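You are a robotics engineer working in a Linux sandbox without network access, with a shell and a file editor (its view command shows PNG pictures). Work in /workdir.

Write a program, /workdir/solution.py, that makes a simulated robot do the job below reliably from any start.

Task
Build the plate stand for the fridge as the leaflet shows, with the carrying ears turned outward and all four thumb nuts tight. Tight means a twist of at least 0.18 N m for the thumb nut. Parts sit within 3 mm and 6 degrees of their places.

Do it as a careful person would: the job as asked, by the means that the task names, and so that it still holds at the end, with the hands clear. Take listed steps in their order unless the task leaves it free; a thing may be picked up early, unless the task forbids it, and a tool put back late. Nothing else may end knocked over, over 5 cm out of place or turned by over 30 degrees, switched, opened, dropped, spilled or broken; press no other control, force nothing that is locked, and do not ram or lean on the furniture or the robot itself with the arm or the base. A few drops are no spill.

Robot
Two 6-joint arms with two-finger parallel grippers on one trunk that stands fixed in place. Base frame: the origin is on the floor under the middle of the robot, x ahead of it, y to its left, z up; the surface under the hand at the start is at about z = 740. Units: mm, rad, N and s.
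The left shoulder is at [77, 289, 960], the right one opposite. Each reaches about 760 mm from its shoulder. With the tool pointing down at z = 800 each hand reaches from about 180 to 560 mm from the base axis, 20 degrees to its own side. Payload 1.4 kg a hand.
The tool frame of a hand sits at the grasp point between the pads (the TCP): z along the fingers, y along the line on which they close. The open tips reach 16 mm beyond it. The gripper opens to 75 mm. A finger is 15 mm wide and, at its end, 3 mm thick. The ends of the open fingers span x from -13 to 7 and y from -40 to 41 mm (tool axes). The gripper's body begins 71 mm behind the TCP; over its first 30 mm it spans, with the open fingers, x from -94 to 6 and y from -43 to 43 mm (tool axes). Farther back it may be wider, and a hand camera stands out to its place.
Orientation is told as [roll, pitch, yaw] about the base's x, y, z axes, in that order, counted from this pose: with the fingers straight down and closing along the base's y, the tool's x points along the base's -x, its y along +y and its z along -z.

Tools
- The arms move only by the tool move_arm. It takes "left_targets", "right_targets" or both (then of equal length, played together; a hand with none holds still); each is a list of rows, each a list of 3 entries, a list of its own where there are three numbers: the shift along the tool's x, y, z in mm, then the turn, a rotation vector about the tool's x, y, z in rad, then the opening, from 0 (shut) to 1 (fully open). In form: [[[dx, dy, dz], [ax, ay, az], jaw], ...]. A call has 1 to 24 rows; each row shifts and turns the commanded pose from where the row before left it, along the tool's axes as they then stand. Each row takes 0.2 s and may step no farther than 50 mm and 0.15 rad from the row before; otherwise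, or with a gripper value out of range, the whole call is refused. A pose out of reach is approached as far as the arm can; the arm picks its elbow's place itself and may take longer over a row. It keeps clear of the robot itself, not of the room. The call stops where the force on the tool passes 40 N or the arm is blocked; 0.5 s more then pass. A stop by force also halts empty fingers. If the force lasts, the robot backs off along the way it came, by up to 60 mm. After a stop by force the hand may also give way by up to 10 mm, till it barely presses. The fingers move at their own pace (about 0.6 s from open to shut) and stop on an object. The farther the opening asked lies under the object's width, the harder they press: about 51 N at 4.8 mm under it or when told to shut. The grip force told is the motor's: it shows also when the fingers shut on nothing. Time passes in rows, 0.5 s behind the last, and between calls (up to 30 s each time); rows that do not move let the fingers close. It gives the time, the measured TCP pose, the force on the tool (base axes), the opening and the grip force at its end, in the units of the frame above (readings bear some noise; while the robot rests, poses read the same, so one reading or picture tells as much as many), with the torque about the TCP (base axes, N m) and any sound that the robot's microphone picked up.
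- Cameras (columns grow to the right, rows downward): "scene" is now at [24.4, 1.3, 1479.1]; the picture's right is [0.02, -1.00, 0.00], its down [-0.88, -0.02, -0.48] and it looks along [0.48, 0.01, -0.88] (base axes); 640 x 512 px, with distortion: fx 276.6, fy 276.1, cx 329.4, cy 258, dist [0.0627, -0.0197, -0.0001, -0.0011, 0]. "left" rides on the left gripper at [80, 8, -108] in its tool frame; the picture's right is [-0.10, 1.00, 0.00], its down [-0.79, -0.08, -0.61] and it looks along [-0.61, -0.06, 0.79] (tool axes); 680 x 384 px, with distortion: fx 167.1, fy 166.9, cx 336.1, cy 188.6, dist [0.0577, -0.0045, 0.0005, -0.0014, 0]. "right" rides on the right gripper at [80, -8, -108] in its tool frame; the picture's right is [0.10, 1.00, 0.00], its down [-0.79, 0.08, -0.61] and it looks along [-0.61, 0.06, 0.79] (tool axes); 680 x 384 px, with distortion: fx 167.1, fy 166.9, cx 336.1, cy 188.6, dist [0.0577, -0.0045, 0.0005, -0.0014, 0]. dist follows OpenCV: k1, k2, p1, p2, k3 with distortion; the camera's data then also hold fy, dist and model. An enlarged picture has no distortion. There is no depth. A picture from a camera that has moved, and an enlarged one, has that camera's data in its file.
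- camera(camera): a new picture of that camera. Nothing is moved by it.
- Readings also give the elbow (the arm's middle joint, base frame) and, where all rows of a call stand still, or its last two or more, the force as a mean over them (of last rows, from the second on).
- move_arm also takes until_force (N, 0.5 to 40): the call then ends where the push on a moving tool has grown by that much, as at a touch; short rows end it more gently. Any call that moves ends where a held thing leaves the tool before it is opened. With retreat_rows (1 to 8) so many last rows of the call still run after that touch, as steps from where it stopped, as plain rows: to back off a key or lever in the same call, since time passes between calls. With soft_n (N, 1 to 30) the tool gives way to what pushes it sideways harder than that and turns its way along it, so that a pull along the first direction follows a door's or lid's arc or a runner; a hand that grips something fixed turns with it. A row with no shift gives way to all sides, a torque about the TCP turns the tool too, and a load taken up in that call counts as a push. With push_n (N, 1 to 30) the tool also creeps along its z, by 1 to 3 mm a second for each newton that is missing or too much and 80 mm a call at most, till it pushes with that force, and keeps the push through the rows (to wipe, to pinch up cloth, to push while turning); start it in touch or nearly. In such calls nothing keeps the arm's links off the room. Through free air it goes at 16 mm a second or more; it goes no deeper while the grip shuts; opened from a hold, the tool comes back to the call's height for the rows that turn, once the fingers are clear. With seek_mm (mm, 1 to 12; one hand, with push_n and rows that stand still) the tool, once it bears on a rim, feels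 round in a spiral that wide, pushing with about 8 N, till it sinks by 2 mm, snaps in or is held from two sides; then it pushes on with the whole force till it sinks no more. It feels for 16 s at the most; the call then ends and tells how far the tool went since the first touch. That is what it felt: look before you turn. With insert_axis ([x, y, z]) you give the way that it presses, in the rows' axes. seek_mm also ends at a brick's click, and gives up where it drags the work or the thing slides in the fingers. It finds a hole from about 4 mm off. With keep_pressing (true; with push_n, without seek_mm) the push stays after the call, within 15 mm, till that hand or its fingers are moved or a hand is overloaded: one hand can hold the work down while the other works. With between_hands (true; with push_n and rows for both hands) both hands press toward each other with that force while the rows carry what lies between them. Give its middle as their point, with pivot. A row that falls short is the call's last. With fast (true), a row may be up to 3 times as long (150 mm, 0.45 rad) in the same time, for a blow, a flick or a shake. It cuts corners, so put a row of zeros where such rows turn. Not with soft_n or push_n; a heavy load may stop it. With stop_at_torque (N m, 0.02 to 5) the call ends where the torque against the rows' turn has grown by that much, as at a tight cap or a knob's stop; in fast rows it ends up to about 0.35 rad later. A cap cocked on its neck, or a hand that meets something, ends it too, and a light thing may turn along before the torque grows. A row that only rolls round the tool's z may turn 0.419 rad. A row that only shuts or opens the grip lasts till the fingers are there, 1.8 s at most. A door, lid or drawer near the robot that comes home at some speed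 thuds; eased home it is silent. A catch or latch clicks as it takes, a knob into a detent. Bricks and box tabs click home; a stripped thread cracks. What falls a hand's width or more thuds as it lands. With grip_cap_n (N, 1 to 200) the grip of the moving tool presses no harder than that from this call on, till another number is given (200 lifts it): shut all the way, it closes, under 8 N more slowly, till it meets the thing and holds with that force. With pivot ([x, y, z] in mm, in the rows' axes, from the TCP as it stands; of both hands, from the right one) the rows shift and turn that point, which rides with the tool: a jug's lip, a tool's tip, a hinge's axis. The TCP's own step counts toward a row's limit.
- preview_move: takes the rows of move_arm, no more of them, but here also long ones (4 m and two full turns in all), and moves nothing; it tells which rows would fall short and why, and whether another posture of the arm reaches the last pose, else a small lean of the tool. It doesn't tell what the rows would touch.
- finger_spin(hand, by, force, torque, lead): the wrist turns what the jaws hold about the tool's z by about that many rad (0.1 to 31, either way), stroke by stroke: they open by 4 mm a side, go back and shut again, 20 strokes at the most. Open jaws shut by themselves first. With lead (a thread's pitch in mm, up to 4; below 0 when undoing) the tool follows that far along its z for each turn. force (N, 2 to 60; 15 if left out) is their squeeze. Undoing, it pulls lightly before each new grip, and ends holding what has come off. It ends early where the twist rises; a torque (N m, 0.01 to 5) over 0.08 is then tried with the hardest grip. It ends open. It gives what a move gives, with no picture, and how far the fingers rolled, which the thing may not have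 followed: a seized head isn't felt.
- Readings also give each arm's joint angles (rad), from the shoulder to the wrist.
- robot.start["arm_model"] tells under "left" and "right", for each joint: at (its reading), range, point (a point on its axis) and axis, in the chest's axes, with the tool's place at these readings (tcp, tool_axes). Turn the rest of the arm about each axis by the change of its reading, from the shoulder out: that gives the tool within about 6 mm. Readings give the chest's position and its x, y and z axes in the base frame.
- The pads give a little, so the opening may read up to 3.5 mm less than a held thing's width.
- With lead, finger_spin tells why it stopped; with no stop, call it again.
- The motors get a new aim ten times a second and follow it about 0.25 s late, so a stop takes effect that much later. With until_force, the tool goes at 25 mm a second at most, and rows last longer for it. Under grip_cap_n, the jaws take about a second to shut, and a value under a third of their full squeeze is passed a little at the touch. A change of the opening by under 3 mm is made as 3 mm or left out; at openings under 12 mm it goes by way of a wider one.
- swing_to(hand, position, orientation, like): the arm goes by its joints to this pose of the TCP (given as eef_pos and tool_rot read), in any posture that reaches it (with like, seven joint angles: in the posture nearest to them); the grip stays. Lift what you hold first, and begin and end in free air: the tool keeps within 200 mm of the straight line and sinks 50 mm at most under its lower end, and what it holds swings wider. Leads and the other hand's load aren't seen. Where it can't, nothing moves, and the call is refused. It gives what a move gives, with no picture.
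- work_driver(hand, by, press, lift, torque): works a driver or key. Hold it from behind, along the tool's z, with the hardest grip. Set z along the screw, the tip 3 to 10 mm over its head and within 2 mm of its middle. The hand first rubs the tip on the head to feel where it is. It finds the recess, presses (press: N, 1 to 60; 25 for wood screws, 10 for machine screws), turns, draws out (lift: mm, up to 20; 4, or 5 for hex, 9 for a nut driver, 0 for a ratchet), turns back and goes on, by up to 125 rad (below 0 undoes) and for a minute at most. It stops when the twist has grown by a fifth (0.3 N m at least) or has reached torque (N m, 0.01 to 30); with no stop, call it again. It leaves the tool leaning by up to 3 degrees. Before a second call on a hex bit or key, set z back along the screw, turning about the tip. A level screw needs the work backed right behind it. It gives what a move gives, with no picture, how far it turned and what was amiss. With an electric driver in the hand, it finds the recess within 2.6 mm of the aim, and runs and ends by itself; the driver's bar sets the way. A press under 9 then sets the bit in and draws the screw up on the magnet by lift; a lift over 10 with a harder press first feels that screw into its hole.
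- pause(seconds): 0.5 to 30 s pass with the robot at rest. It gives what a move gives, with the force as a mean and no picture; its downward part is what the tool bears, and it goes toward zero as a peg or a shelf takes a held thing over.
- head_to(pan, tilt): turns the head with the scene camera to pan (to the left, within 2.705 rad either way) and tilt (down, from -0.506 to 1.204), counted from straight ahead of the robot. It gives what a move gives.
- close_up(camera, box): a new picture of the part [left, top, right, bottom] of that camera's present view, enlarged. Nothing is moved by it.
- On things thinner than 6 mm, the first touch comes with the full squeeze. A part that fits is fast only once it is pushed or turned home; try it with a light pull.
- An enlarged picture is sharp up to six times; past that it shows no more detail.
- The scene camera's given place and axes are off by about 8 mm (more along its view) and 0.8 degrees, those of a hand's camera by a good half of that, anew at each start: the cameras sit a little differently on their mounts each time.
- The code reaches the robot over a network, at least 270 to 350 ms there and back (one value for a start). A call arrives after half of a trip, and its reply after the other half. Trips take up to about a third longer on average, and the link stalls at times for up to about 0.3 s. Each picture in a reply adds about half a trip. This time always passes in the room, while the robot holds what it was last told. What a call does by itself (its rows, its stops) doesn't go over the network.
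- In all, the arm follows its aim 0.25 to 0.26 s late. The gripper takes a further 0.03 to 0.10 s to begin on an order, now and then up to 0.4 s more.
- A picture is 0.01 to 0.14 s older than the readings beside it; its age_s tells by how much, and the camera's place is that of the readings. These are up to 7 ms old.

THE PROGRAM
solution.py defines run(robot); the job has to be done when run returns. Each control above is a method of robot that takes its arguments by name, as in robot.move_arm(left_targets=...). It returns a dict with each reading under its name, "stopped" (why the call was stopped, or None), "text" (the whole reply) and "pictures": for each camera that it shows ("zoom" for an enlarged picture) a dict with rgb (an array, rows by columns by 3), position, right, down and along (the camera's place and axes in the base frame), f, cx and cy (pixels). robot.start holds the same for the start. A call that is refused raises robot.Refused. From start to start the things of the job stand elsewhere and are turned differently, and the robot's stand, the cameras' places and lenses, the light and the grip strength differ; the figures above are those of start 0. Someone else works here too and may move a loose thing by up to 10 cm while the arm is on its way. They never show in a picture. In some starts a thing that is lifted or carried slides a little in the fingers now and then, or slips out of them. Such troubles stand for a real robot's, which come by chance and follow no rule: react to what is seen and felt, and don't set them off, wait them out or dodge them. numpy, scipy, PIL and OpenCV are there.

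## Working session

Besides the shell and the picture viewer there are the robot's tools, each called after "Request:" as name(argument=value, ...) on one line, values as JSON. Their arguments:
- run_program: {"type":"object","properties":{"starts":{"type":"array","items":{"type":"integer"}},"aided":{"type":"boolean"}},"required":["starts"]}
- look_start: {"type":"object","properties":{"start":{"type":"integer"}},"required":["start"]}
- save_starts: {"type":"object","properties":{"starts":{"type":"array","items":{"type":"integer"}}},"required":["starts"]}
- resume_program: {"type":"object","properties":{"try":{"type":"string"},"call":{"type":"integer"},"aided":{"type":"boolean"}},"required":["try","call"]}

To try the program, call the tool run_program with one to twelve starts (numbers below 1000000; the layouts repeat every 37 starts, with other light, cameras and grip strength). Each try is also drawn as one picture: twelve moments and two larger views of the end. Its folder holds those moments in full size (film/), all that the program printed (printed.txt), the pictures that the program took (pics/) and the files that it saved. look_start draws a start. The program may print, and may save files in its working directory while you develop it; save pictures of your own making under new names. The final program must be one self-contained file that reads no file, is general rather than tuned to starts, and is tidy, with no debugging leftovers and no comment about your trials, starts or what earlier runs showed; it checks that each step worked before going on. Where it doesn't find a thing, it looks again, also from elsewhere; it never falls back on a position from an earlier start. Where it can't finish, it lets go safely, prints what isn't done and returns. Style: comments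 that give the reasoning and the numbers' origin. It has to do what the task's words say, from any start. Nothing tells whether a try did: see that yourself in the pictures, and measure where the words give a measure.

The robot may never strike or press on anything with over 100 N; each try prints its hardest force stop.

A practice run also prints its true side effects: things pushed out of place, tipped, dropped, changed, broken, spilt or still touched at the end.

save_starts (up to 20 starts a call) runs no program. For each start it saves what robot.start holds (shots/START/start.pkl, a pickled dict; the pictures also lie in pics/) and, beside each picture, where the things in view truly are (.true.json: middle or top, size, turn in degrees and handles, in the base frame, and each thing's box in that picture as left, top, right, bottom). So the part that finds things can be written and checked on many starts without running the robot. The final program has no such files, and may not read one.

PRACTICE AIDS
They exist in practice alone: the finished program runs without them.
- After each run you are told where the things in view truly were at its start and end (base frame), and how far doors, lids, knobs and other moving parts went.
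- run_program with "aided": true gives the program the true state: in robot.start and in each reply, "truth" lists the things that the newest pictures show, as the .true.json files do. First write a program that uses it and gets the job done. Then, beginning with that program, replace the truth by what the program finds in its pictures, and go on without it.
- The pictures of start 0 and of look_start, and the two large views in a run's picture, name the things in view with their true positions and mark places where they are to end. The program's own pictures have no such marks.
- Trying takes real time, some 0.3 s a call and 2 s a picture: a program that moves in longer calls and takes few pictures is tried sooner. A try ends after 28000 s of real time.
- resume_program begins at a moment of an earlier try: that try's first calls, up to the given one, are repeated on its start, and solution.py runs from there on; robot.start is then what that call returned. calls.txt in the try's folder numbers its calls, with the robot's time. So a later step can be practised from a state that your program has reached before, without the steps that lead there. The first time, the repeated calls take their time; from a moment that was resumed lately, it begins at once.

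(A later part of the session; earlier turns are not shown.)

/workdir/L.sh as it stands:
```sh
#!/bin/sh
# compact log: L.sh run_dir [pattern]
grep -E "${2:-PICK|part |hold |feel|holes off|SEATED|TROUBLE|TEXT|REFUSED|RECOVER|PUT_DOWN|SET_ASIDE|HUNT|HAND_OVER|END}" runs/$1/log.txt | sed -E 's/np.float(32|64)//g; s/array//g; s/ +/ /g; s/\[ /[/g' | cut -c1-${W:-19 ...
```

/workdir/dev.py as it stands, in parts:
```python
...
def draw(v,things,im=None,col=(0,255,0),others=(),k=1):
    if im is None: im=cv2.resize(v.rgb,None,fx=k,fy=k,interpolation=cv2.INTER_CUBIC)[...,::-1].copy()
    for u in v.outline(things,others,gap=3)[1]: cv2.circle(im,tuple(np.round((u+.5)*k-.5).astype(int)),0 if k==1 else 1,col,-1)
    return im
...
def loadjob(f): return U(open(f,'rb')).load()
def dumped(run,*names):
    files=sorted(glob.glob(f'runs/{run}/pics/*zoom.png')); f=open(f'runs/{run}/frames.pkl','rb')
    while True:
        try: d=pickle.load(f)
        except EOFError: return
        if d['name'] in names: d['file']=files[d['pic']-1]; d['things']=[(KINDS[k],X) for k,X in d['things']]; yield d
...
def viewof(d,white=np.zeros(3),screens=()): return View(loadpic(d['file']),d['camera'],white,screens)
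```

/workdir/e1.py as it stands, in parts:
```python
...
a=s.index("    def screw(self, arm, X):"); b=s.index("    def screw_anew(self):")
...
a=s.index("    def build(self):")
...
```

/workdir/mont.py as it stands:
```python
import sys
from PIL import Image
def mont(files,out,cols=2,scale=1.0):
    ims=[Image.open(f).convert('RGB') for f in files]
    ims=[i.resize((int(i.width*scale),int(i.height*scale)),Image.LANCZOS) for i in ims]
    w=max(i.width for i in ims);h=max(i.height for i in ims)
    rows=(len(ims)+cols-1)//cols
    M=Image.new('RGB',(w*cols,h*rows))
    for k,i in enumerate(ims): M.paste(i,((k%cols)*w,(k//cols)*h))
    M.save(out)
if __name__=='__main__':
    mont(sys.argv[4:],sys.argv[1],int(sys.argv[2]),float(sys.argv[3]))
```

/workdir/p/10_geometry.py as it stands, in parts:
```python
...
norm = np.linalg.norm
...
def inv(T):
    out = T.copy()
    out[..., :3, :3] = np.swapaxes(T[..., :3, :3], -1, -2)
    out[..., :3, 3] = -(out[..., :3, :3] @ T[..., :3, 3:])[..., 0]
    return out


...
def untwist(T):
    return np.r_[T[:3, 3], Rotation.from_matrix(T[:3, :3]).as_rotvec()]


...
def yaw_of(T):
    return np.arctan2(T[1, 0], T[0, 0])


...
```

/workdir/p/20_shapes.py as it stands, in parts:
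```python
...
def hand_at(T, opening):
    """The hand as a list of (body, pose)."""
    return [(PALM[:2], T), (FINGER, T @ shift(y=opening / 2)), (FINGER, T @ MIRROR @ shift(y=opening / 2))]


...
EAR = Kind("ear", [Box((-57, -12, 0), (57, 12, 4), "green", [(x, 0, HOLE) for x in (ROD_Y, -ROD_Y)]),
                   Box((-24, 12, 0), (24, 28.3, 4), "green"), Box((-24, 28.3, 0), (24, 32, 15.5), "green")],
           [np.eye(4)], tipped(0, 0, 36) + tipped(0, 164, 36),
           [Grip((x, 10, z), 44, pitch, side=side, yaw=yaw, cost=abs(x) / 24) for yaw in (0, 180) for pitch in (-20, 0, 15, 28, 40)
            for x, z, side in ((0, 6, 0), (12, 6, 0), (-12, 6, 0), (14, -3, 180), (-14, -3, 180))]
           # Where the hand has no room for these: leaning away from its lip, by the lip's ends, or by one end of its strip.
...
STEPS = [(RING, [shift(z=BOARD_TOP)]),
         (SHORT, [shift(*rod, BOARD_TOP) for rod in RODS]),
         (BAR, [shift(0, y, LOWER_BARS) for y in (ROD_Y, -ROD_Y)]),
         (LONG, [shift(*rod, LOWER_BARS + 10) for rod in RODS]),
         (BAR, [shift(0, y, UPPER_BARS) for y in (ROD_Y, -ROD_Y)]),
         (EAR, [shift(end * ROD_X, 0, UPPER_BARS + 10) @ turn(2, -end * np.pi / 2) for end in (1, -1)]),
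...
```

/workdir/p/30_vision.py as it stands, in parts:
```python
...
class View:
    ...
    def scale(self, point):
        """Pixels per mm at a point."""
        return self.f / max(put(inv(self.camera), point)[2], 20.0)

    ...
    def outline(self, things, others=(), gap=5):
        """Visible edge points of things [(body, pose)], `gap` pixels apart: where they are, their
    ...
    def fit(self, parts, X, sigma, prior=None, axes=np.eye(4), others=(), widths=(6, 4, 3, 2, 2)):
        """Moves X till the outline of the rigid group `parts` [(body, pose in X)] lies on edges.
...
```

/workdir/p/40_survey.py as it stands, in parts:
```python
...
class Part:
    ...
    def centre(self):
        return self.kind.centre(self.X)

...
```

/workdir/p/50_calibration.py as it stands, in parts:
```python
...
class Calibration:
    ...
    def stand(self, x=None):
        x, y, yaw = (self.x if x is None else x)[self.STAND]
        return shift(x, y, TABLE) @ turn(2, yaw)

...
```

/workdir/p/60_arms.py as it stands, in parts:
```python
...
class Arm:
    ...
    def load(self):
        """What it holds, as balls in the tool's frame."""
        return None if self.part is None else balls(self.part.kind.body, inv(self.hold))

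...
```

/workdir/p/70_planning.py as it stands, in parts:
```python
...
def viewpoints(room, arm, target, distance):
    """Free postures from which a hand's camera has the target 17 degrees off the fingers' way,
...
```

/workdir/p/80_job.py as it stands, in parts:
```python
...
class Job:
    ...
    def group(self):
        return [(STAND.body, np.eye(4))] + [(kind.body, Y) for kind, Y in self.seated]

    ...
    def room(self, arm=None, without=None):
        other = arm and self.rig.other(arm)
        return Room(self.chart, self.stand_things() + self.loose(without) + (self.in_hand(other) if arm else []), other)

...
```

```bash
cd /workdir; export OMP_NUM_THREADS=1; cat > t_v21.py <<'E'
from dev import *
j=loadjob('runs/024_start21/st/126.pkl')
S=j.cal.stand(); print(S[:3,3],np.degrees(yaw_of(S)))
for kind,places in STEPS[:4]:
  for Y in places:
    X=S@Y
    print(kind.name,kind.centre(X),[(a.side,d,len(viewpoints(j.room(),a,kind.centre(X),d)[0])) for a in j.arms for d in (220,280,340)])
print([(p.kind.name,p.centre.round(),round(p.good,2)) for p in j.parts])
E
python3 t_v21.py; sed -n 135,248p p/40_survey.py
```

```text
[312.01  15.94 740.  ] 97.92649317351616
ring [312.01  15.94 765.  ] [('left', 220, 12), ('left', 280, 56), ('left', 340, 17), ('right', 220, 11), ('right', 280, 55), ('right', 340, 23)]
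short sleeve [250.89 128.59 787.  ] [('left', 220, 5), ('left', 280, 45), ('left', 340, 7), ('right', 220, 0), ('right', 280, 11), ('right', 340, 19)]
short sleeve [340.03 141.   787.  ] [('left', 220, 5), ('left', 280, 54), ('left', 340, 25), ('right', 220, 2), ('right', 280, 10), ('right', 340, 25)]
short sleeve [ 283.99 -109.12  787.  ] [('left', 220, 6), ('left', 280, 16), ('left', 340, 25), ('right', 220, 11), ('right', 280, 55), ('right', 340, 56)]
short sleeve [373.13 -96.71 787.  ] [('left', 220, 5), ('left', 280, 12), ('left', 340, 27), ('right', 220, 7), ('right', 280, 56), ('right', 340, 38)]
bar [267.44   9.73 821.5 ] [('left', 220, 69), ('left', 280, 20), ('left', 340, 16), ('right', 220, 69), ('right', 280, 40), ('right', 340, 21)]
bar [356.58  22.15 821.5 ] [('left', 220, 53), ('left', 280, 29), ('left', 340, 27), ('right', 220, 53), ('right', 280, 35), ('right', 340, 28)]
long sleeve [250.89 128.59 865.  ] [('left', 220, 69), ('left', 280, 13), ('left', 340, 0), ('right', 220, 30), ('right', 280, 27), ('right', 340, 13)]
long sleeve [340.03 141.   865.  ] [('left', 220, 63), ('left', 280, 40), ('left', 340, 10), ('right', 220, 20), ('right', 280, 24), ('right', 340, 20)]
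long sleeve [ 283.99 -109.12  865.  ] [('left', 220, 33), ('left', 280, 26), ('left', 340, 13), ('right', 220, 83), ('right', 280, 31), ('right', 340, 5)]
long sleeve [373.13 -96.71 865.  ] [('left', 220, 25), ('left', 280, 28), ('left', 340, 21), ('right', 220, 66), ('right', 280, 46), ('right', 340, 25)]
[('short sleeve', array([509., -95., 770.]), 0.96), ('short sleeve', array([ 565., -147.,  769.]), 0.93), ('bar', array([432., 311., 762.]), 0.98), ('bar', array([378., 313., 762.]), 0.98), ('bar', array([561., 343., 747.]), 0.76), ('bar', array([421., 327., 762.]), 0.46), ('long sleeve', array([ 480., -313.,  787.]), 0.97), ('long sleeve', array([ 481., -259.,  787.]), 0.97), ('long sleeve', array([ 480., -367.,  787.]), 0.94), ('long sleeve', array([ 481., -205.,  787.]), 0.89), ('ear', array([241., 391., 761.]), 0.83), ('ear', array([265., 221., 761.]), 0.76), ('thumb nut', array([ 187., -385.,  748.]), 0.99), ('thumb nut', array([ 396., -324.,  756.]), 0.81), ('thumb nut', array([ 277., -391.,  756.]), 0.69), ('thumb nut', array([ 367., -158.,  755.]), 0.6)]


def search(view, chart, stand, known, wanted):
    """The loose parts in a view, other than the things already known; `wanted` counts them by kind."""
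    open_ = chart.read(chart.table, view.ground(np.dstack(np.meshgrid(*map(np.arange, view.size))), TABLE))
    scale = view.scale(view.ground(view.size / 2, TABLE))
    margin, known, found = 1 + int(2 * scale), list(known), []
    # A part that has slipped may lie on the board, so of the stand only boss and rods are left out.
    for body, X in known:
        open_ &= ~view.silhouette(body[1:] if body is STAND.body else body, X, margin)
    board = view.silhouette(STAND.body[:1], stand, margin)

    def lacking(kind):
        return sum(p.kind is kind and p.good > SURE for p in found) < wanted.get(kind, 0)

    for colour, radius, least, kinds in SEEDS:
        rest = seed_map(view, colour, scale) * (open_ & ~(board & (colour == "pine")))
        for _ in range(16):
            _, height, _, seed = cv2.minMaxLoc(cv2.GaussianBlur(rest, (0, 0), radius * scale))
            if height < least or not any(lacking(kind) for kind, _ in kinds):
                break
            best = None
            for kind, which in kinds:
                if lacking(kind) and (best is None or best.good < SURE):
                    guesses = [kind.resting(R, np.zeros(2), TABLE + (BOARD_TOP if board[seed[::-1]] else 6)) for R in kind.rests[which]]
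                    guesses = [shift(*view.ground(seed, kind.centre(X)[2])[:2]) @ X for X in guesses]
                    fit = view.match(kind, guesses, 55 if colour == "green" and kind is BAR else kind.size,
                                     lying(kind, kind.size / 16, 2.5), known, seed=seed)
                    good = merit(view, kind, fit)
                    # A disc seen aslant also fits at the mirrored tilt, so a rarer way to lie has to fit clearly better.
                    needed = DOUBTFUL if best is None else best.good + 0.12 * (best.kind is kind)
                    if view.silhouette(kind.body, fit.X, margin)[seed[::-1]] and good > needed:
                        best = Part(kind, fit.X, good)
            if best and not any(best.is_near(part) and best.good < part.good + 0.1 for part in found):
                # One view can't tell near from high: slide it along the ray onto what it lies on.
                lift = floor_under(chart, best.kind, best.X, stand) - best.kind.bottom(best.X)
                best.X = shift(*(view.ground(view.pixels(best.centre), best.centre[2] + lift) - best.centre)) @ best.X
                best.X = view.fit([(best.kind.body, np.eye(4))], best.X, lying(best.kind, 2, 4),
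                                  others=view.overlapping(known, best.centre, best.kind.size), widths=(3, 2, 2)).X
                found = [part for part in found if not best.is_near(part)] + [best]
                if best.good > LIKELY:
                    covered = view.silhouette(*best.thing, margin)
                    open_ &= ~covered
                    rest[covered] = 0
                    known.append(best.thing)
            cv2.circle(rest, seed, int(max(16, 4 * radius) * scale), 0, -1)
    found.sort(key=lambda p: -p.good)
    return [p for kind, count in wanted.items() for p in [p for p in found if p.kind is kind][:count]]


def find_again(view, part, others, thorough):
    """A part close to where it was seen, and how surely. If thorough, it may also lie in another way."""
    kind, options = part.kind, [[part.X]]
    if thorough:
        options.append([kind.resting(R, part.centre, kind.bottom(part.X)) for R in kind.rests])
    best = part.X, 0.0
    for guesses in options:
        fit = view.match(kind, guesses, 16, lying(kind, 5, 4), others)
        good = merit(view, kind, fit)
        # A bar's outline is much the same either way up, so to be turned over it has to fit clearly better.
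        if good > best[1] + 0.15 * (kind is BAR and fit.X[:3, 2] @ part.X[:3, 2] < 0.7):
            best = fit.X, good
        if best[1] > 0.8:
            break
    return best


def find_held(view, kind, tool, hold):
    """A part in the fingers. The pads leave it free to slide along them and to swivel about the closing line."""
    X, pads = tool @ inv(hold), tool @ shift(z=TIP - 7)
    sigma, scale = np.array([4, 0.7, 3, 0.015, 0.06, 0.015]), view.scale(pads[:3, 3])
    starts = [X]
    for pitch in (0, 0.07, -0.07, 0.2, -0.2):
        start = pads @ turn(1, pitch) @ inv(pads) @ X
        step = view.slide([(kind.body, start)], int(9 * scale))[1]
        starts.append(shift(*view.camera[:3, :2] @ step / scale) @ start)

    def worth(fit):
        # Seen end on, a sleeve's top alone fits at many tilts; but mostly a part stays as it was taken.
        moved = untwist(inv(pads) @ fit.X @ inv(X) @ pads)
        return fit.explained - 5 * np.log1p(np.square(moved / (5, 1, 5, 0.015, 0.015, 0.015))).sum()

    return max((view.fit([(kind.body, np.eye(4))], start, sigma, X, tool, [MOUNT], (12, 9, 6, 4, 3, 2, 2)) for start in starts), key=worth)


def find_in_air(view, kind, X, others):
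    """A part that the other hand holds out, near X."""
    scale = view.scale(kind.centre(X))
    step = view.slide([(kind.body, X)], int(min(14 * scale, 100)))[1]
    fits = [view.fit([(kind.body, np.eye(4))], start, (5, 5, 5, 0.04, 0.04, 0.04), X, others=others, widths=(14, 11, 8, 6, 4, 3, 2, 2))
            for start in (X, shift(*view.camera[:3, :2] @ step / scale) @ X)]
    return max(fits, key=lambda fit: fit.explained)


def find_stand(view, seated):
    """The stand, with the parts that are in it, anywhere in a view."""
    scale = view.scale(view.ground(view.size / 2, TABLE))
    peaks = cv2.GaussianBlur(view.colours["pine"], (0, 0), 50 * scale)
    best = None
    for _ in range(3):
        seed = cv2.minMaxLoc(peaks)[3]
        guesses = [shift(*view.ground(seed, TABLE + BOARD_TOP)[:2], TABLE) @ R for R in STAND.rests]
        if seated:
            guesses += [X @ turn(2, np.pi) for X in guesses]
        fit = view.match(STAND, guesses, 110, LEVEL, extra=seated)
        fit = view.fit([(STAND.body, np.eye(4)), *seated], fit.X, LEVEL, widths=(12, 10, 8, 6, 4, 3, 2, 2))
        if best is None or fit.good > best.good:
            best = fit
        if best.good > SURE:
            break
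        cv2.circle(peaks, seed, int(120 * scale), 0, -1)
    return best
```

```bash
cd /workdir; export OMP_NUM_THREADS=1; ls shots | tr '\n' ' '; ls shots/21 shots/21/pics; python3 - <<'E'
import json,glob
for s in range(37):
    try: fs=glob.glob(f'/workdir/shots/{s}/**/*.true.json',recursive=True)
    except: continue
    seen={}
    for f in fs:
        d=json.load(open(f)); d=d if isinstance(d,list) else d.get('things',d)
        for t in d: seen[(t['name'],tuple(round(x) for x in t.get('centre',t.get('top'))))]=t
    out=[(k[0],k[1],t.get('yaw'),t.get('tilt')) for k,t in seen.items() if k[1][0]<215 and k[1][2]<800]
    n=sum(k[0]=='plate bar' for k in seen)
    if fs and s>=20: print(s,'bars',n,out)
E
sed -n 1,134p p/40_survey.py
```

```text
0 1 10 11 12 13 14 15 16 17 18 19 2 3 4 5 6 7 8 9 # ------------------------------------------------------------------------------------ survey

MAT = 8.0  # thickness of the kit's mats, and again the height of the rails on them
CARD, LEAN = 330.0, 0.15  # the leaflet's height at most, and how much it leans back at least
LEVEL = (20, 20, 10, 0.03, 0.03, 0.1)  # how far off the stand may seem to a camera that is a little off


def lying(kind, height, rocking):
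    """How far a resting part may be from its guess: `height` mm up or down, its ends `rocking` mm more."""
    return 15, 15, height, rocking / kind.size, rocking / kind.size, 0.1


class Part:
    def __init__(self, kind, X, good=1.0, close=False):
        self.kind, self.X, self.good = kind, X, good
        self.close = close  # whether X comes from a hand's camera

    @property
    def centre(self):
        return self.kind.centre(self.X)

    @property
    def thing(self):
        return self.kind.body, self.X

    def is_near(self, other):
        return self.kind is other.kind and norm(self.centre - other.centre) < 17


def morph(layer, operation, rows, columns):
    return cv2.morphologyEx(layer, operation, np.ones((rows, columns)))


def blobs(layer, rows, columns, least):
    """The groups of more than `least` cells, largest first, where gaps of so many cells don't part a group."""
    _, labels, stats, _ = cv2.connectedComponentsWithStats(morph(layer, cv2.MORPH_CLOSE, rows, columns))
    return [cv2.findNonZero(layer * (labels == k)) for k in 1 + np.argsort(-stats[1:, 4]) if stats[k, 4] > least]


class Chart:
    """The table from above in 5 mm cells: its extent, the mats on it, and where the leaflet stands."""

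    def __init__(self, view, things):
        self.x, self.y = np.arange(150, 900, 5.0), np.arange(-800, 850, 5.0)
        grid = np.dstack(np.meshgrid(self.x, self.y, indexing="ij"))
        bare = np.uint8(~np.any([view.silhouette(body, X) for body, X in things], axis=0))

        def layer(image, height):
            u = view.pixels(np.insert(grid, 2, height, axis=2))
            return np.uint8(view.read(image, u) * view.inside(u) > 0.5)

        wood = morph(layer(view.colours["wood"], TABLE), cv2.MORPH_OPEN, 3, 3)
        # The table is 1.2 m wide; what else is orange stands beside it.
        deep = wood.sum(0) > 25
        middle = self.y[np.convolve(deep, np.ones(240), "same").argmax()]
        self.sides = self.y[deep & (abs(self.y - middle) < 630)][[0, -1]]
        self.table = np.uint8(np.outer((self.x >= self.x[wood.sum(1) > 40][0]) & (self.x < 800),
                                       (self.y >= self.sides[0]) & (self.y <= self.sides[1])))
        inner = morph(self.table, cv2.MORPH_ERODE, 1, 9)
        # The leaflet is the one large white thing; the near edge of its outline is where it stands.
        white = layer(view.colours["white"] * bare, TABLE) & inner & (self.x > 500)[:, None]
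        self.leaflet = None
        for cells in blobs(morph(white, cv2.MORPH_OPEN, 2, 7), 5, 15, 400)[:1]:
            card = cv2.fillConvexPoly(np.zeros_like(white), cv2.convexHull(cells), 1)
            near = np.where(card.any(0), self.x[card.argmax(0)], np.inf)
            foot = np.flatnonzero(near < np.median(near[np.isfinite(near)]) + 45)
            line = cv2.fitLine(np.float32(np.column_stack([self.y[foot], near[foot]])), cv2.DIST_FAIR, 3, 0.01, 0.01)[:, 0]
            self.leaflet = np.array([(line[3] + (y - line[2]) * line[1] / line[0], y) for y in self.y[foot[[0, -1]]]])
            self.table &= 1 - morph(card, cv2.MORPH_DILATE, 3, 7)
        # The mats are the large blue-grey rectangles; parts on them cut them into strips.
        grey = layer(view.colours["grey"] * bare, TABLE + MAT) & self.table & inner
        self.mats = np.zeros_like(grey)
        for cells in blobs(morph(grey, cv2.MORPH_OPEN, 2, 7), 19, 7, 500):
            cv2.fillConvexPoly(self.mats, np.int32(np.round(cv2.boxPoints(cv2.minAreaRect(cells)))), 1)
        # Edges on the mats that are none of the things are rails and pegs.
        edges = np.float32(morph(bare, cv2.MORPH_ERODE, 9, 9) & (norm(np.dstack(view.slopes), axis=2) > 3 * view.noise))
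        self.clutter = layer(2.5 * cv2.GaussianBlur(edges, (0, 0), 2), TABLE + 2 * MAT) & morph(self.mats, cv2.MORPH_ERODE, 5, 5)

    def read(self, layer, points):
        i, j = (np.round((points[..., k] - axis[0]) / 5).astype(int) for k, axis in enumerate((self.x, self.y)))
        return (layer[i.clip(0, len(self.x) - 1), j.clip(0, len(self.y) - 1)] > 0) & (i >= 0)

    def height(self, points):
        return TABLE + MAT * self.read(self.mats, points)


def floor_under(chart, kind, X, stand):
    """The height on which a part's lowest point probably lies."""
    x, y, _ = put(inv(stand), kind.centre(X))
    if abs(x) < 135 and abs(y) < 75:
        return TABLE + (BOSS_TOP if np.hypot(x, y) < 50 else BOARD_TOP)
    core = balls(kind.body, X)
    on_mat = chart.read(chart.mats, core[core[:, 2] - core[:, 3] < kind.bottom(X) + 5]).mean()
    # Bars and ears are laid out on rails, though an ear may have slipped off them.
    return TABLE + ramp(on_mat, 0.1, 0.6) * MAT * {BAR: 2, EAR: 1.6}.get(kind, 1)


def seed_map(view, colour, scale):
    """High where a part of that colour may be."""
    if colour != "steel":
        return view.colours[colour].copy()
    # A steel nut differs little from the mat, but it has edges that run every way.
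    gx, gy = ((g / view.noise).clip(-5, 5) for g in view.slopes)
    xx, xy, yy = (cv2.GaussianBlur((a * b).sum(2), (0, 0), 8 * scale) for a, b in ((gx, gx), (gx, gy), (gy, gy)))
    weaker = (xx + yy) / 2 - np.hypot((xx - yy) / 2, xy)
    # Its dark bore is filled in first, and then the thin seams along other things' edges are taken out.
    steel = morph(view.colours["steel"], cv2.MORPH_CLOSE, int(8 * scale), int(8 * scale))
    steel = morph(steel, cv2.MORPH_OPEN, int(10 * scale), int(10 * scale))
    return ramp(np.sqrt(weaker.clip(0)), 1.0, 2.2) * cv2.GaussianBlur(steel, (0, 0), 5 * scale)


def merit(view, kind, fit):
    """How surely a fit is a real part (0 to 1)."""
    # From close by the outline says nearly all; and in the hand's shadow, white takes on the table's colour.
    benefit = 0.8 * ramp(view.scale(fit.X[:3, 3]), 1.8, 3)
    # An outline that is mostly hidden fits anywhere.
    share = fit.count / max(1, len(view.outline([(kind.body, fit.X)])[0]))
    good = fit.good * max(benefit, ramp(fit.colour, 0.4, 0.8)) * ramp(share, 0.1, 0.6)
    if kind is NUT and good:
        # Gloss on the table and light from pine on the mat look like steel too, but they go on beyond the outline.
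        pixel = view.scale(fit.X[:3, 3])
        round_it = view.silhouette(kind.body, fit.X, int(7 * pixel)) & ~view.silhouette(kind.body, fit.X, int(3 * pixel))
        good = min(1.0, 1.15 * good) * ramp(view.colours["steel"][round_it].mean(), 0.55, 0.2)
    return float(good)


# The order of the search, the usual ways to lie first: the colour that gives a part away, over
# what radius it is averaged (mm), its least peak, and the kinds with the rests that may show so.
SEEDS = (("green", 4, 0.5, ((RING, slice(None)), (BAR, slice(30)), (EAR, slice(36)), (EAR, slice(36, None)))),
         ("black", 5, 0.6, ((LONG, slice(1)), (LONG, slice(1, None)))),
         ("white", 4, 0.5, ((SHORT, slice(1)), (SHORT, slice(1, None)))),
         ("pine", 7, 0.3, ((BAR, slice(30, 60)), (BAR, slice(60, None)))),
         ("steel", 2, 0.3, ((NUT, slice(2)), (NUT, slice(2, None)))))
SURE, SEEN, LIKELY, DOUBTFUL = 0.72, 0.62, 0.5, 0.38  # shares of an outline that lie on edgesls: cannot access 'shots/21': No such file or directory
ls: cannot access 'shots/21/pics': No such file or directory
```

View /workdir/runs/024_start21/ov/0152_survey.jpg

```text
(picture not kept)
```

Request:
save_starts(starts=[57,58,59,60,61,62,63,64,65,66,67,68,69,70,71,72,73])

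```text
shots/57: start.pkl, pics/000_scene.true.json, pics/000_right.true.json, pics/000_left.true.json
shots/58: start.pkl, pics/000_scene.true.json, pics/000_right.true.json, pics/000_left.true.json
shots/59: start.pkl, pics/000_scene.true.json, pics/000_right.true.json, pics/000_left.true.json
shots/60: start.pkl, pics/000_scene.true.json, pics/000_right.true.json, pics/000_left.true.json
shots/61: start.pkl, pics/000_scene.true.json, pics/000_right.true.json, pics/000_left.true.json
shots/62: start.pkl, pics/000_scene.true.json, pics/000_right.true.json, pics/000_left.true.json
shots/63: start.pkl, pics/000_scene.true.json, pics/000_right.true.json, pics/000_left.true.json
shots/64: start.pkl, pics/000_scene.true.json, pics/000_right.true.json, pics/000_left.true.json
shots/65: start.pkl, pics/000_scene.true.json, pics/000_right.true.json, pics/000_left.true.json
shots/66: start.pkl, pics/000_scene.true.json, pics/000_right.true.json, pics/000_left.true.json
shots/67: start.pkl, pics/000_scene.true.json, pics/000_right.true.json, pics/000_left.true.json
shots/68: start.pkl, pics/000_scene.true.json, pics/000_right.true.json, pics/000_left.true.json
shots/69: start.pkl, pics/000_scene.true.json, pics/000_right.true.json, pics/000_left.true.json
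shots/70: start.pkl, pics/000_scene.true.json, pics/000_right.true.json, pics/000_left.true.json
shots/71: start.pkl, pics/000_scene.true.json, pics/000_right.true.json, pics/000_left.true.json
shots/72: start.pkl, pics/000_scene.true.json, pics/000_right.true.json, pics/000_left.true.json
shots/73: start.pkl, pics/000_scene.true.json, pics/000_right.true.json, pics/000_left.true.json
```

```bash
cd /workdir; cat data.py t_flow.py; W=120 ./L.sh 024_start21 "CLOSER" | head -24
```

```text
import json,glob,pickle,numpy as np
from PIL import Image
def loadpic(f):
    j={k:(np.array(v) if isinstance(v,list) else v) for k,v in json.load(open(f[:-4]+'.json')).items()}; j['rgb']=np.array(Image.open(f).convert('RGB')); return j
def tiles(s): return [loadpic(f) for f in sorted(glob.glob(f'/workdir/runs/00{4 if s<10 else 8}_start{s}/pics/*zoom.png' if s<18 else f'/workdir/runs/01[789]_start{s}/pics/*zoom.png'))[:3]]
def truth(s):
    seen=[]; s%=37
    T=[t for c in ['scene','left','right'] for t in json.load(open(f'/workdir/shots/{s}/pics/000_{c}.true.json'))['things']]
    if s>=10: T+=pickle.load(open(f'/workdir/runs/008_start{s}/log.pkl','rb'))['truth']
    for t in T:
        if not any(u['name']==t['name'] and np.linalg.norm(np.array(u['centre'])-t['centre'])<5 for u in seen): seen.append(t)
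    return seen
# the planner alone, with an ideal robot and ideal eyes
exec(open('/workdir/t_plan.py').read().split("if __name__")[0])
class IdealRig(Rig):
    def __init__(s):
        st=pickle.load(open('shots/0/start.pkl','rb')); s.state=dict(st); s.lenses=st['pictures']; s.rows=0
        s.cal=Calibration({side: inv(read_pose(st, side)) @ frame_of(st['pictures'][side]) for side in SIDES}, None)
        s.arms=[Arm(s,side) for side in SIDES]
    def setq(s,arm,q):
        T=forward(arm.sign,q); s.state[arm.side+'_eef_pos']=T[:3,3]; s.state[arm.side+'_tool_rot']=Rotation.from_matrix((T@DOWN)[:3,:3]).as_euler('xyz'); s.state[arm.side+'_joint angles']=np.insert(q,2,0); arm.aim=q
    def follow(s,paths,free=0,**k):
        for arm,p in paths.items():
            assert np.isfinite(p).all(); s.setq(arm,p[-1]); s.rows+=len(p)+5
    def get_in_step(s,arm): pass
    def look(s,*a): pass
    def set_jaws(s,o,*a):
        for arm,v in o.items(): arm.jaw=v; s.state[arm.side+'_opening']=max(v,8)
    def call(s,*a,**k): return {'text':'twist'}
def find_in_air(view,kind,X,others):
    f=Fit(X); f.good=1; return f
class IdealJob(Job):
    def __init__(s,n):
        s.rig=IdealRig(); s.cal,s.arms=s.rig.cal,s.rig.arms; B,s.parts,s.chart=load(n); s.cal.move_stand(B); s.seated=[]; s.ghosts=[]; s.homes={}; s.started=None; s.failed=[]; s.surveyed=True; s.searched=[]; s.txt=''
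    def survey(s):
        s.surveyed=True
        for a in s.arms: s.park(a)
    def see_stand(s,arm,view=None,also=()): return s.cal.stand()
    def height_in_stand(s,*a,**k): return 0
    def look_closer(s,k,t): s.txt+=' look'
    def hunt(s,k): return False
    def tighten(s,arm,X,at,start): s.txt+="[%.1f]"%start; return 1,at
    def see_nut(s,arm,X): return s.cal.stand()@shift(*s.started[:3,3])@inv(shift(*put(inv(s.cal.stand()),X[:3,3])))@inv(s.cal.stand())@X
    def hand_over(s,*a): s.txt+=' HO'; super().hand_over(*a); arm=s.rig.other(a[0]); s.txt+='(%d,%d,%d)'%tuple(arm.pose[:3,3])
    def see_part(s,*a): pass
    def see_hold(s,*a): pass
    def check_hold(s,*a): pass
    def calibrate(s,arm): s.txt+=' vp%d'%len(viewpoints(s.room(),arm,put(s.cal.stand(),(0,0,80)),340)[0])
    def pick(s,arm,part,onward):
        X=part.X; super().pick(arm,part,onward); s.txt+=' %s%s%d'%(part.kind.name[:2],arm.side[0].upper(),np.degrees(tilt_of(arm.hold@DOWN)))+('l' if angle_between(arm.grip.pose,arm.grip.held)>.01 else '')+('x%d'%put(arm.hold,(0,0,9))[0] if part.kind is BAR else '')
    def put_down(s,*a): super().put_down(*a); s.txt+='>(%d,%d,%d)'%tuple(s.parts[-1].X[:3,3])
    def seat(s,arm,plan): super().seat(arm,plan); s.txt+='v%d'%plan['drop'] if plan['drop'] else ''
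for n in map(int,sys.argv[1:]):
    j=IdealJob(n); t0=time.time(); j.begin()
    for a in j.arms: j.calibrate(a)
    for kind,places in STEPS:
        places=list(places)
        for _ in range(12):
            places=j.open_places(kind,places)
            if not places: break
            try: j.advance(kind,places)
            except Trouble as t:
                j.txt+=f' !!{t} {[(p.centre.round(),int(np.degrees(tilt_of(p.X)))) for p in j.parts if p.kind is kind]}'.replace('array',''); j.seated+=[(kind,Y) for Y in places]; j.parts=[p for p in j.parts if p.kind is not kind or kind is BAR]
                for a in j.arms: a.part=None; a.jaw=30; j.rig.setq(a,a.solve(park_pose(a)))
                break
    print(n,'t%d rows%d'%(time.time()-t0,j.rig.rows),j.txt,flush=True)
[181 t517] CLOSER [625.04 -186.11 749.48] []
[183 t521] CLOSER [460. 0. 740.] []
[185 t525] CLOSER [460. -160. 740.] []
[188 t536] CLOSER [290. 0. 740.] []
[190 t541] CLOSER [460. 160. 740.] []
[192 t545] CLOSER [630. 0. 740.] []
[194 t552] CLOSER [290. 160. 740.] []
[197 t563] CLOSER [460. -320. 740.] []
[199 t568] CLOSER [630. -320. 740.] []
[201 t573] CLOSER [290. -160. 740.] []
[204 t584] CLOSER [630. 160. 740.] []
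[206 t588] CLOSER [460. 320. 740.] []
[209 t596] CLOSER [290. -320. 740.] []
[212 t607] CLOSER [290. 320. 740.] []
[215 t616] CLOSER [460. -480. 740.] []
[218 t624] CLOSER [630. 320. 740.] []
[221 t634] CLOSER [630. -480. 740.] []
[223 t638] CLOSER [290. -480. 740.] []
[226 t650] CLOSER [460. 480. 740.] []
[228 t654] CLOSER [290. 480. 740.] []
[230 t658] CLOSER [630. 480. 740.] []
[236 t694] CLOSER [460. 0. 740.] []
[240 t700] CLOSER [460. -160. 740.] []
[242 t706] CLOSER [630. -160. 740.] []
```

```bash
cd /workdir; export OMP_NUM_THREADS=1; cat t_plan.py | head -40; python3 - <<'E'
import json,numpy as np
for s in range(57,74):
    seen=[]
    for c in ['scene','left','right']:
        for t in json.load(open(f'/workdir/shots/{s}/pics/000_{c}.true.json'))['things']:
            if not any(u['name']==t['name'] and np.linalg.norm(np.array(u['centre'])-t['centre'])<5 for u in seen): seen.append(t)
    K={'plate stand base':'B','plate ring':'R','plate bar':'b','carrying ear':'e','short sleeve':'s','long sleeve':'l','thumb nut':'n'}
    cnt=''.join(f"{v}{sum(t['name']==k for t in seen)}" for k,v in K.items())
    odd=[f"{K[t['name']]}({t['centre'][0]:.0f},{t['centre'][1]:.0f},{t['centre'][2]-740:.0f} y{t['yaw']:.0f} t{t.get('tilt') or 0:.0f})" for t in seen if t['name'] in K and (K[t['name']]=='B' or t['centre'][0]<215 or t['centre'][0]>530 or abs(t['centre'][1])>470 or (t.get('tilt') or 0)>20)]
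    print(s-37,cnt,' '.join(odd))
E
python3 mont.py tmp/m.png 2 0.8 runs/024_start21/ov/0194_closer.jpg runs/024_start21/ov/0212_closer.jpg
```

```text
exec(open('/workdir/dev.py').read())
K={k.name:k for k in KIT}
class FakeRig:
    def __init__(s):
        st=pickle.load(open('shots/0/start.pkl','rb')); s.state=dict(st)
        s.cal=Calibration({side: inv(read_pose(st, side)) @ frame_of(st['pictures'][side]) for side in SIDES}, None)
        s.arms=[Arm(s,side) for side in SIDES]
def load(s):
    B,parts,ch=pickle.load(open(f'tmp/sv{s}.pkl','rb')); chart=Chart.__new__(Chart); chart.__dict__.update(ch)
    return B,[Part(K[n],X,g) for n,X,g in parts],chart
if __name__=='__main__':
  rig=FakeRig(); arms=rig.arms
  for s in map(int,sys.argv[1:]):
    B,parts,chart=load(s); t0=time.time(); txt=f'{s} far {farthest_rod(B):.0f}'
    for stage in range(3):
        if farthest_rod(B)<NUT_REACH: break
        for n,(goal,blk) in zip(range(25),stand_goals(chart,parts,B)):
            plan=carry_plan(chart,[p.thing for p in parts if p not in blk],[(STAND.body,np.eye(4))],arms,B,goal)
            if plan: break
        else: txt+=' NO PLAN'; break
        txt+=f' -> #{n} {goal[:2,3]} yaw {np.degrees(yaw_of(goal))%180:.0f} turn {np.degrees(yaw_of(inv(B)@goal)):.0f} far {farthest_rod(goal):.0f} lift {plan[0]} blk {[p.kind.name for p in blk]} pitch {[int(np.degrees(tilt_of(p[0]@DOWN))) for p in plan[1].values()]}'
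        B=goal; parts=[p for p in parts if p not in blk]
    print(txt,'t %.1f'%(time.time()-t0),flush=True)
    pickle.dump(B,open(f'tmp/goal{s}.pkl','wb'))
20 B1R1b4e2s4l4n0 B(469,19,96 y112 t0) b(584,350,22 y-90 t0) l(585,-199,47 y-90 t0) s(692,-203,29 y-22 t0) l(585,-253,47 y-90 t0) s(636,-278,29 y-175 t0) l(585,-307,47 y-90 t0) s(764,-240,29 y79 t0) l(585,-361,47 y-90 t0)
21 B1R1b4e2s4l4n0 B(404,25,96 y-92 t0) b(170,248,11 y89 t26) b(561,350,6 y87 t0) s(568,-140,29 y173 t0) s(569,-363,29 y-118 t0)
22 B1R1b4e2s4l4n0 B(346,103,96 y-176 t0) b(600,452,15 y-39 t4) e(216,511,20 y-75 t15) s(593,-178,29 y-111 t0) s(613,-223,29 y140 t0)
23 B1R1b4e2s4l4n0 B(386,11,96 y-93 t0) e(209,191,17 y56 t10) s(555,-267,29 y116 t0) s(589,-330,29 y168 t0) s(647,-299,29 y-97 t0)
24 B1R1b4e2s4l4n0 B(360,-62,96 y5 t0) b(568,356,11 y45 t3) s(613,-391,29 y146 t0)
25 B1R1b4e2s4l4n0 B(490,101,96 y19 t0) b(536,385,22 y-90 t0) b(624,366,15 y96 t4) s(754,-187,29 y24 t0) l(585,-149,47 y-90 t0) s(655,-196,8 y-98 t90) l(585,-203,47 y-90 t0) l(585,-257,47 y-90 t0) s(766,-235,29 y155 t0) l(585,-311,47 y-90 t0)
26 B1R1b4e2s4l4n0 B(454,80,96 y-78 t0) b(602,430,6 y-97 t0) s(538,-98,29 y-48 t0) l(535,-149,47 y-90 t0) s(650,-214,29 y96 t0) l(535,-203,47 y-90 t0) s(720,-231,29 y39 t0) l(535,-257,47 y-90 t0) s(636,-282,29 y-156 t0) l(535,-311,47 y-90 t0)
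27 B1R1b4e2s4l4n0 B(363,-6,96 y-94 t0) b(589,382,16 y-56 t29) s(547,-137,29 y155 t0) s(595,-275,29 y67 t0)
28 B1R1b4e2s4l4n0 B(425,69,96 y-88 t0) b(595,422,14 y-116 t4) s(611,-129,29 y83 t0) l(535,-149,47 y-90 t0) s(570,-88,29 y-78 t0) l(535,-203,47 y-90 t0) s(668,-303,29 y67 t0) l(535,-257,47 y-90 t0) s(565,-40,29 y-1 t0) l(535,-311,47 y-90 t0)
29 B1R1b4e2s4l4n0 B(364,74,96 y149 t0) b(575,431,6 y-90 t0) e(198,461,20 y-79 t15) e(190,286,16 y-92 t0) s(583,-183,29 y-85 t0) s(542,-105,29 y-102 t0) s(664,-191,29 y149 t0)
30 B1R1b4e2s4l4n0 B(406,67,96 y-23 t0) b(560,393,22 y-99 t0) s(609,-133,29 y-22 t0) l(535,-149,47 y-90 t0) l(535,-203,47 y-90 t0) s(617,-251,29 y174 t0) l(535,-257,47 y-90 t0) s(626,-292,29 y-115 t0) l(535,-311,47 y-90 t0)
31 B1R1b4e2s4l4n0 B(409,34,96 y-83 t0) s(609,-235,29 y-55 t0) s(540,-112,29 y68 t0) s(590,-278,29 y98 t0)
32 B1R1b4e2s4l4n0 B(501,31,96 y-89 t0) b(536,335,22 y-90 t0) b(590,335,22 y-90 t0) s(649,-259,29 y23 t0) l(585,-199,47 y-90 t0) l(585,-253,47 y-90 t0) s(684,-308,29 y146 t0) l(585,-307,47 y-90 t0) s(532,-339,37 y26 t0) l(585,-361,47 y-90 t0)
33 B1R1b4e2s4l4n0 B(425,104,96 y-2 t0) b(485,508,21 y-92 t3) b(646,470,16 y-29 t7) s(596,9,29 y-127 t0) l(535,-99,47 y-90 t0) l(535,-153,47 y-90 t0) s(678,-188,29 y-26 t0) l(535,-207,47 y-90 t0) s(636,-190,29 y75 t0) l(535,-261,47 y-90 t0)
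34 B1R1b4e2s4l4n0 B(471,29,96 y141 t0) s(600,-247,29 y-81 t0) l(535,-199,47 y-90 t0) s(547,-144,29 y-81 t0) l(535,-253,47 y-90 t0) l(535,-307,47 y-90 t0) l(535,-361,47 y-90 t0)
35 B1R1b4e2s4l4n0 B(409,54,96 y-180 t0) b(541,374,22 y-88 t0) b(623,400,17 y-72 t5) s(545,-172,37 y24 t0) l(583,-151,47 y-91 t0) s(594,-79,29 y16 t0) l(583,-205,47 y-91 t0) s(694,-230,29 y-69 t0) l(582,-259,47 y-91 t0) s(535,-252,37 y11 t0) l(582,-313,47 y-91 t0)
36 B1R1b4e2s4l4n0 B(372,82,96 y44 t0) b(596,460,6 y88 t0) s(598,-191,29 y-81 t0) l(535,-149,47 y-90 t0) s(474,-83,8 y0 t90) l(535,-203,47 y-90 t0) l(535,-257,47 y-90 t0) s(625,-285,29 y93 t0) l(535,-311,47 y-90 t0)
```

View /workdir/tmp/m.png

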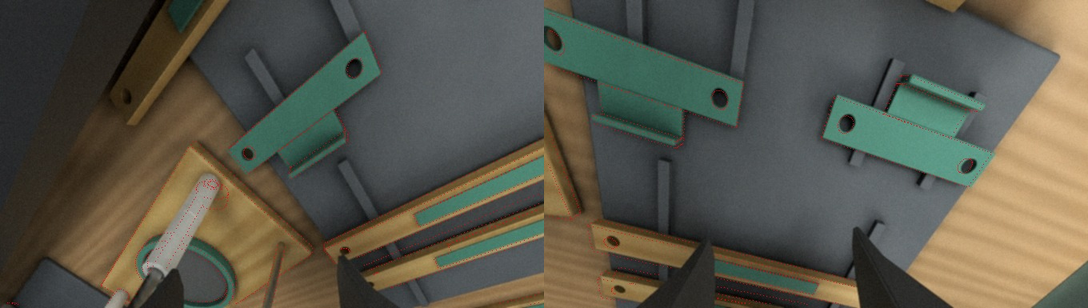

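```bash
cd /workdir; export OMP_NUM_THREADS=1; cat > t_st23.py <<'E'
from dev import *
import os
for run in ['024_start23']:
  sts=sorted(int(f[:-4]) for f in os.listdir(f'runs/{run}/st'))
  for d in dumped(run,'bad_see_stand','stand'):
    if d['call']<358: continue
    j=loadjob(f'runs/{run}/st/{max(s for s in sts if s<d["call"])}.pkl')
    v=viewof(d,screens=[(b,X) for (b,_),X in zip(hand_at(np.eye(4),40),d['screens'])])
    S=j.cal.stand(); t0=time.time()
    tool=d['screens'][-1]
    held=[(EAR.body,tool@inv(hold))] if 'hold' in dir() else []
    for b,X in d['things']:
        if b is EAR and X[2,3]>925: hold=inv(X)@tool; held=[(EAR.body,X)]
    f=v.fit(j.group,S,(8,8,8,.03,.03,.03),others=held,widths=(10,6,4,3,2,2))
    oth=held+[(b,f.X@Y) for b,Y in j.group[1:]]
    g=v.fit(j.group[:1],f.X,(3,3,3,.01,.01,.01),others=oth,widths=(3,2,2))
    P=v.outline([(b,f.X@Y) for b,Y in j.group],held)[0]
    print(d['call'],d['name'],'group %.2f n%d'%(f.good,f.count),untwist(inv(S)@f.X)*[1,1,1,57,57,57],'board %.2f n%d'%(g.good,g.count),'scale %.1f'%v.scale(S[:3,3]),'median %.1f'%np.median([v.scale(p) for p in P[::10]]))
    if d['call']==399: cv2.imwrite('tmp/a.png',draw(v,[(b,f.X@Y) for b,Y in j.group],others=held,k=2))
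E
python3 t_st23.py; grep -n "def hand_at" -A6 p/20_shapes.py
```

```text
360 stand group 0.67 n1875 [ 3.56  1.38 -0.54  0.4  -0.27  0.09] board 0.92 n248 scale 1.2 median 1.8
362 stand group 0.68 n1945 [ 2.29  0.21 -0.06  0.23 -0.23  0.05] board 0.94 n244 scale 1.2 median 1.8
366 stand group 0.68 n1907 [ 0.58  0.62 -0.12  0.18 -0.19 -0.11] board 0.85 n252 scale 1.2 median 1.8
371 stand group 0.65 n1830 [ 0.93  2.37 -0.23  0.22 -0.02 -0.35] board 0.81 n169 scale 1.3 median 1.9
395 stand group 0.51 n1518 [-2.97 -0.64  0.66 -0.13  0.26  0.17] board 0.84 n37 scale 1.8 median 2.4
399 bad_see_stand group 0.29 n1299 [-2.4   1.75  4.37 -0.82  0.59 -0.1 ] board 0.54 n24 scale 1.8 median 2.6
421 bad_see_stand group 0.48 n1476 [-1.65 -2.02  1.   -0.14  0.34  0.17] board 0.82 n40 scale 1.8 median 2.3
443 stand group 0.50 n1549 [-1.22 -1.18  0.   -0.11  0.23  0.17] board 0.83 n46 scale 1.7 median 2.3
445 bad_see_stand group 0.46 n1460 [-0.78 -1.42  0.48 -0.03  0.13  0.26] board 1.00 n23 scale 1.6 median 2.3
467 bad_see_stand group 0.49 n1514 [-1.86 -0.03  0.34 -0.18  0.22  0.05] board 0.72 n36 scale 1.7 median 2.4
488 stand group 0.52 n1525 [-1.24 -0.31  0.17 -0.17 -0.02  0.19] board 0.79 n38 scale 1.7 median 2.4
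490 bad_see_stand group 0.45 n1409 [-1.39 -0.6   0.53 -0.07  0.03 -0.03] board 0.00 n0 scale 1.6 median 2.4
512 stand group 0.53 n1516 [-1.15  0.17 -0.03 -0.07  0.01  0.17] board 0.78 n32 scale 1.7 median 2.4
516 bad_see_stand group 0.47 n1377 [-0.13 -2.12  0.39 -0.23  0.03  0.38] board 0.96 n23 scale 1.7 median 2.4
146:def hand_at(T, opening):
147-    """The hand as a list of (body, pose)."""
148-    return [(PALM[:2], T), (FINGER, T @ shift(y=opening / 2)), (FINGER, T @ MIRROR @ shift(y=opening / 2))]
149-
150-
151-# ------------------------------------------------------------------------------------- parts
152-# All sizes were measured in enlarged pictures. A part's origin is the middle of its underside
```

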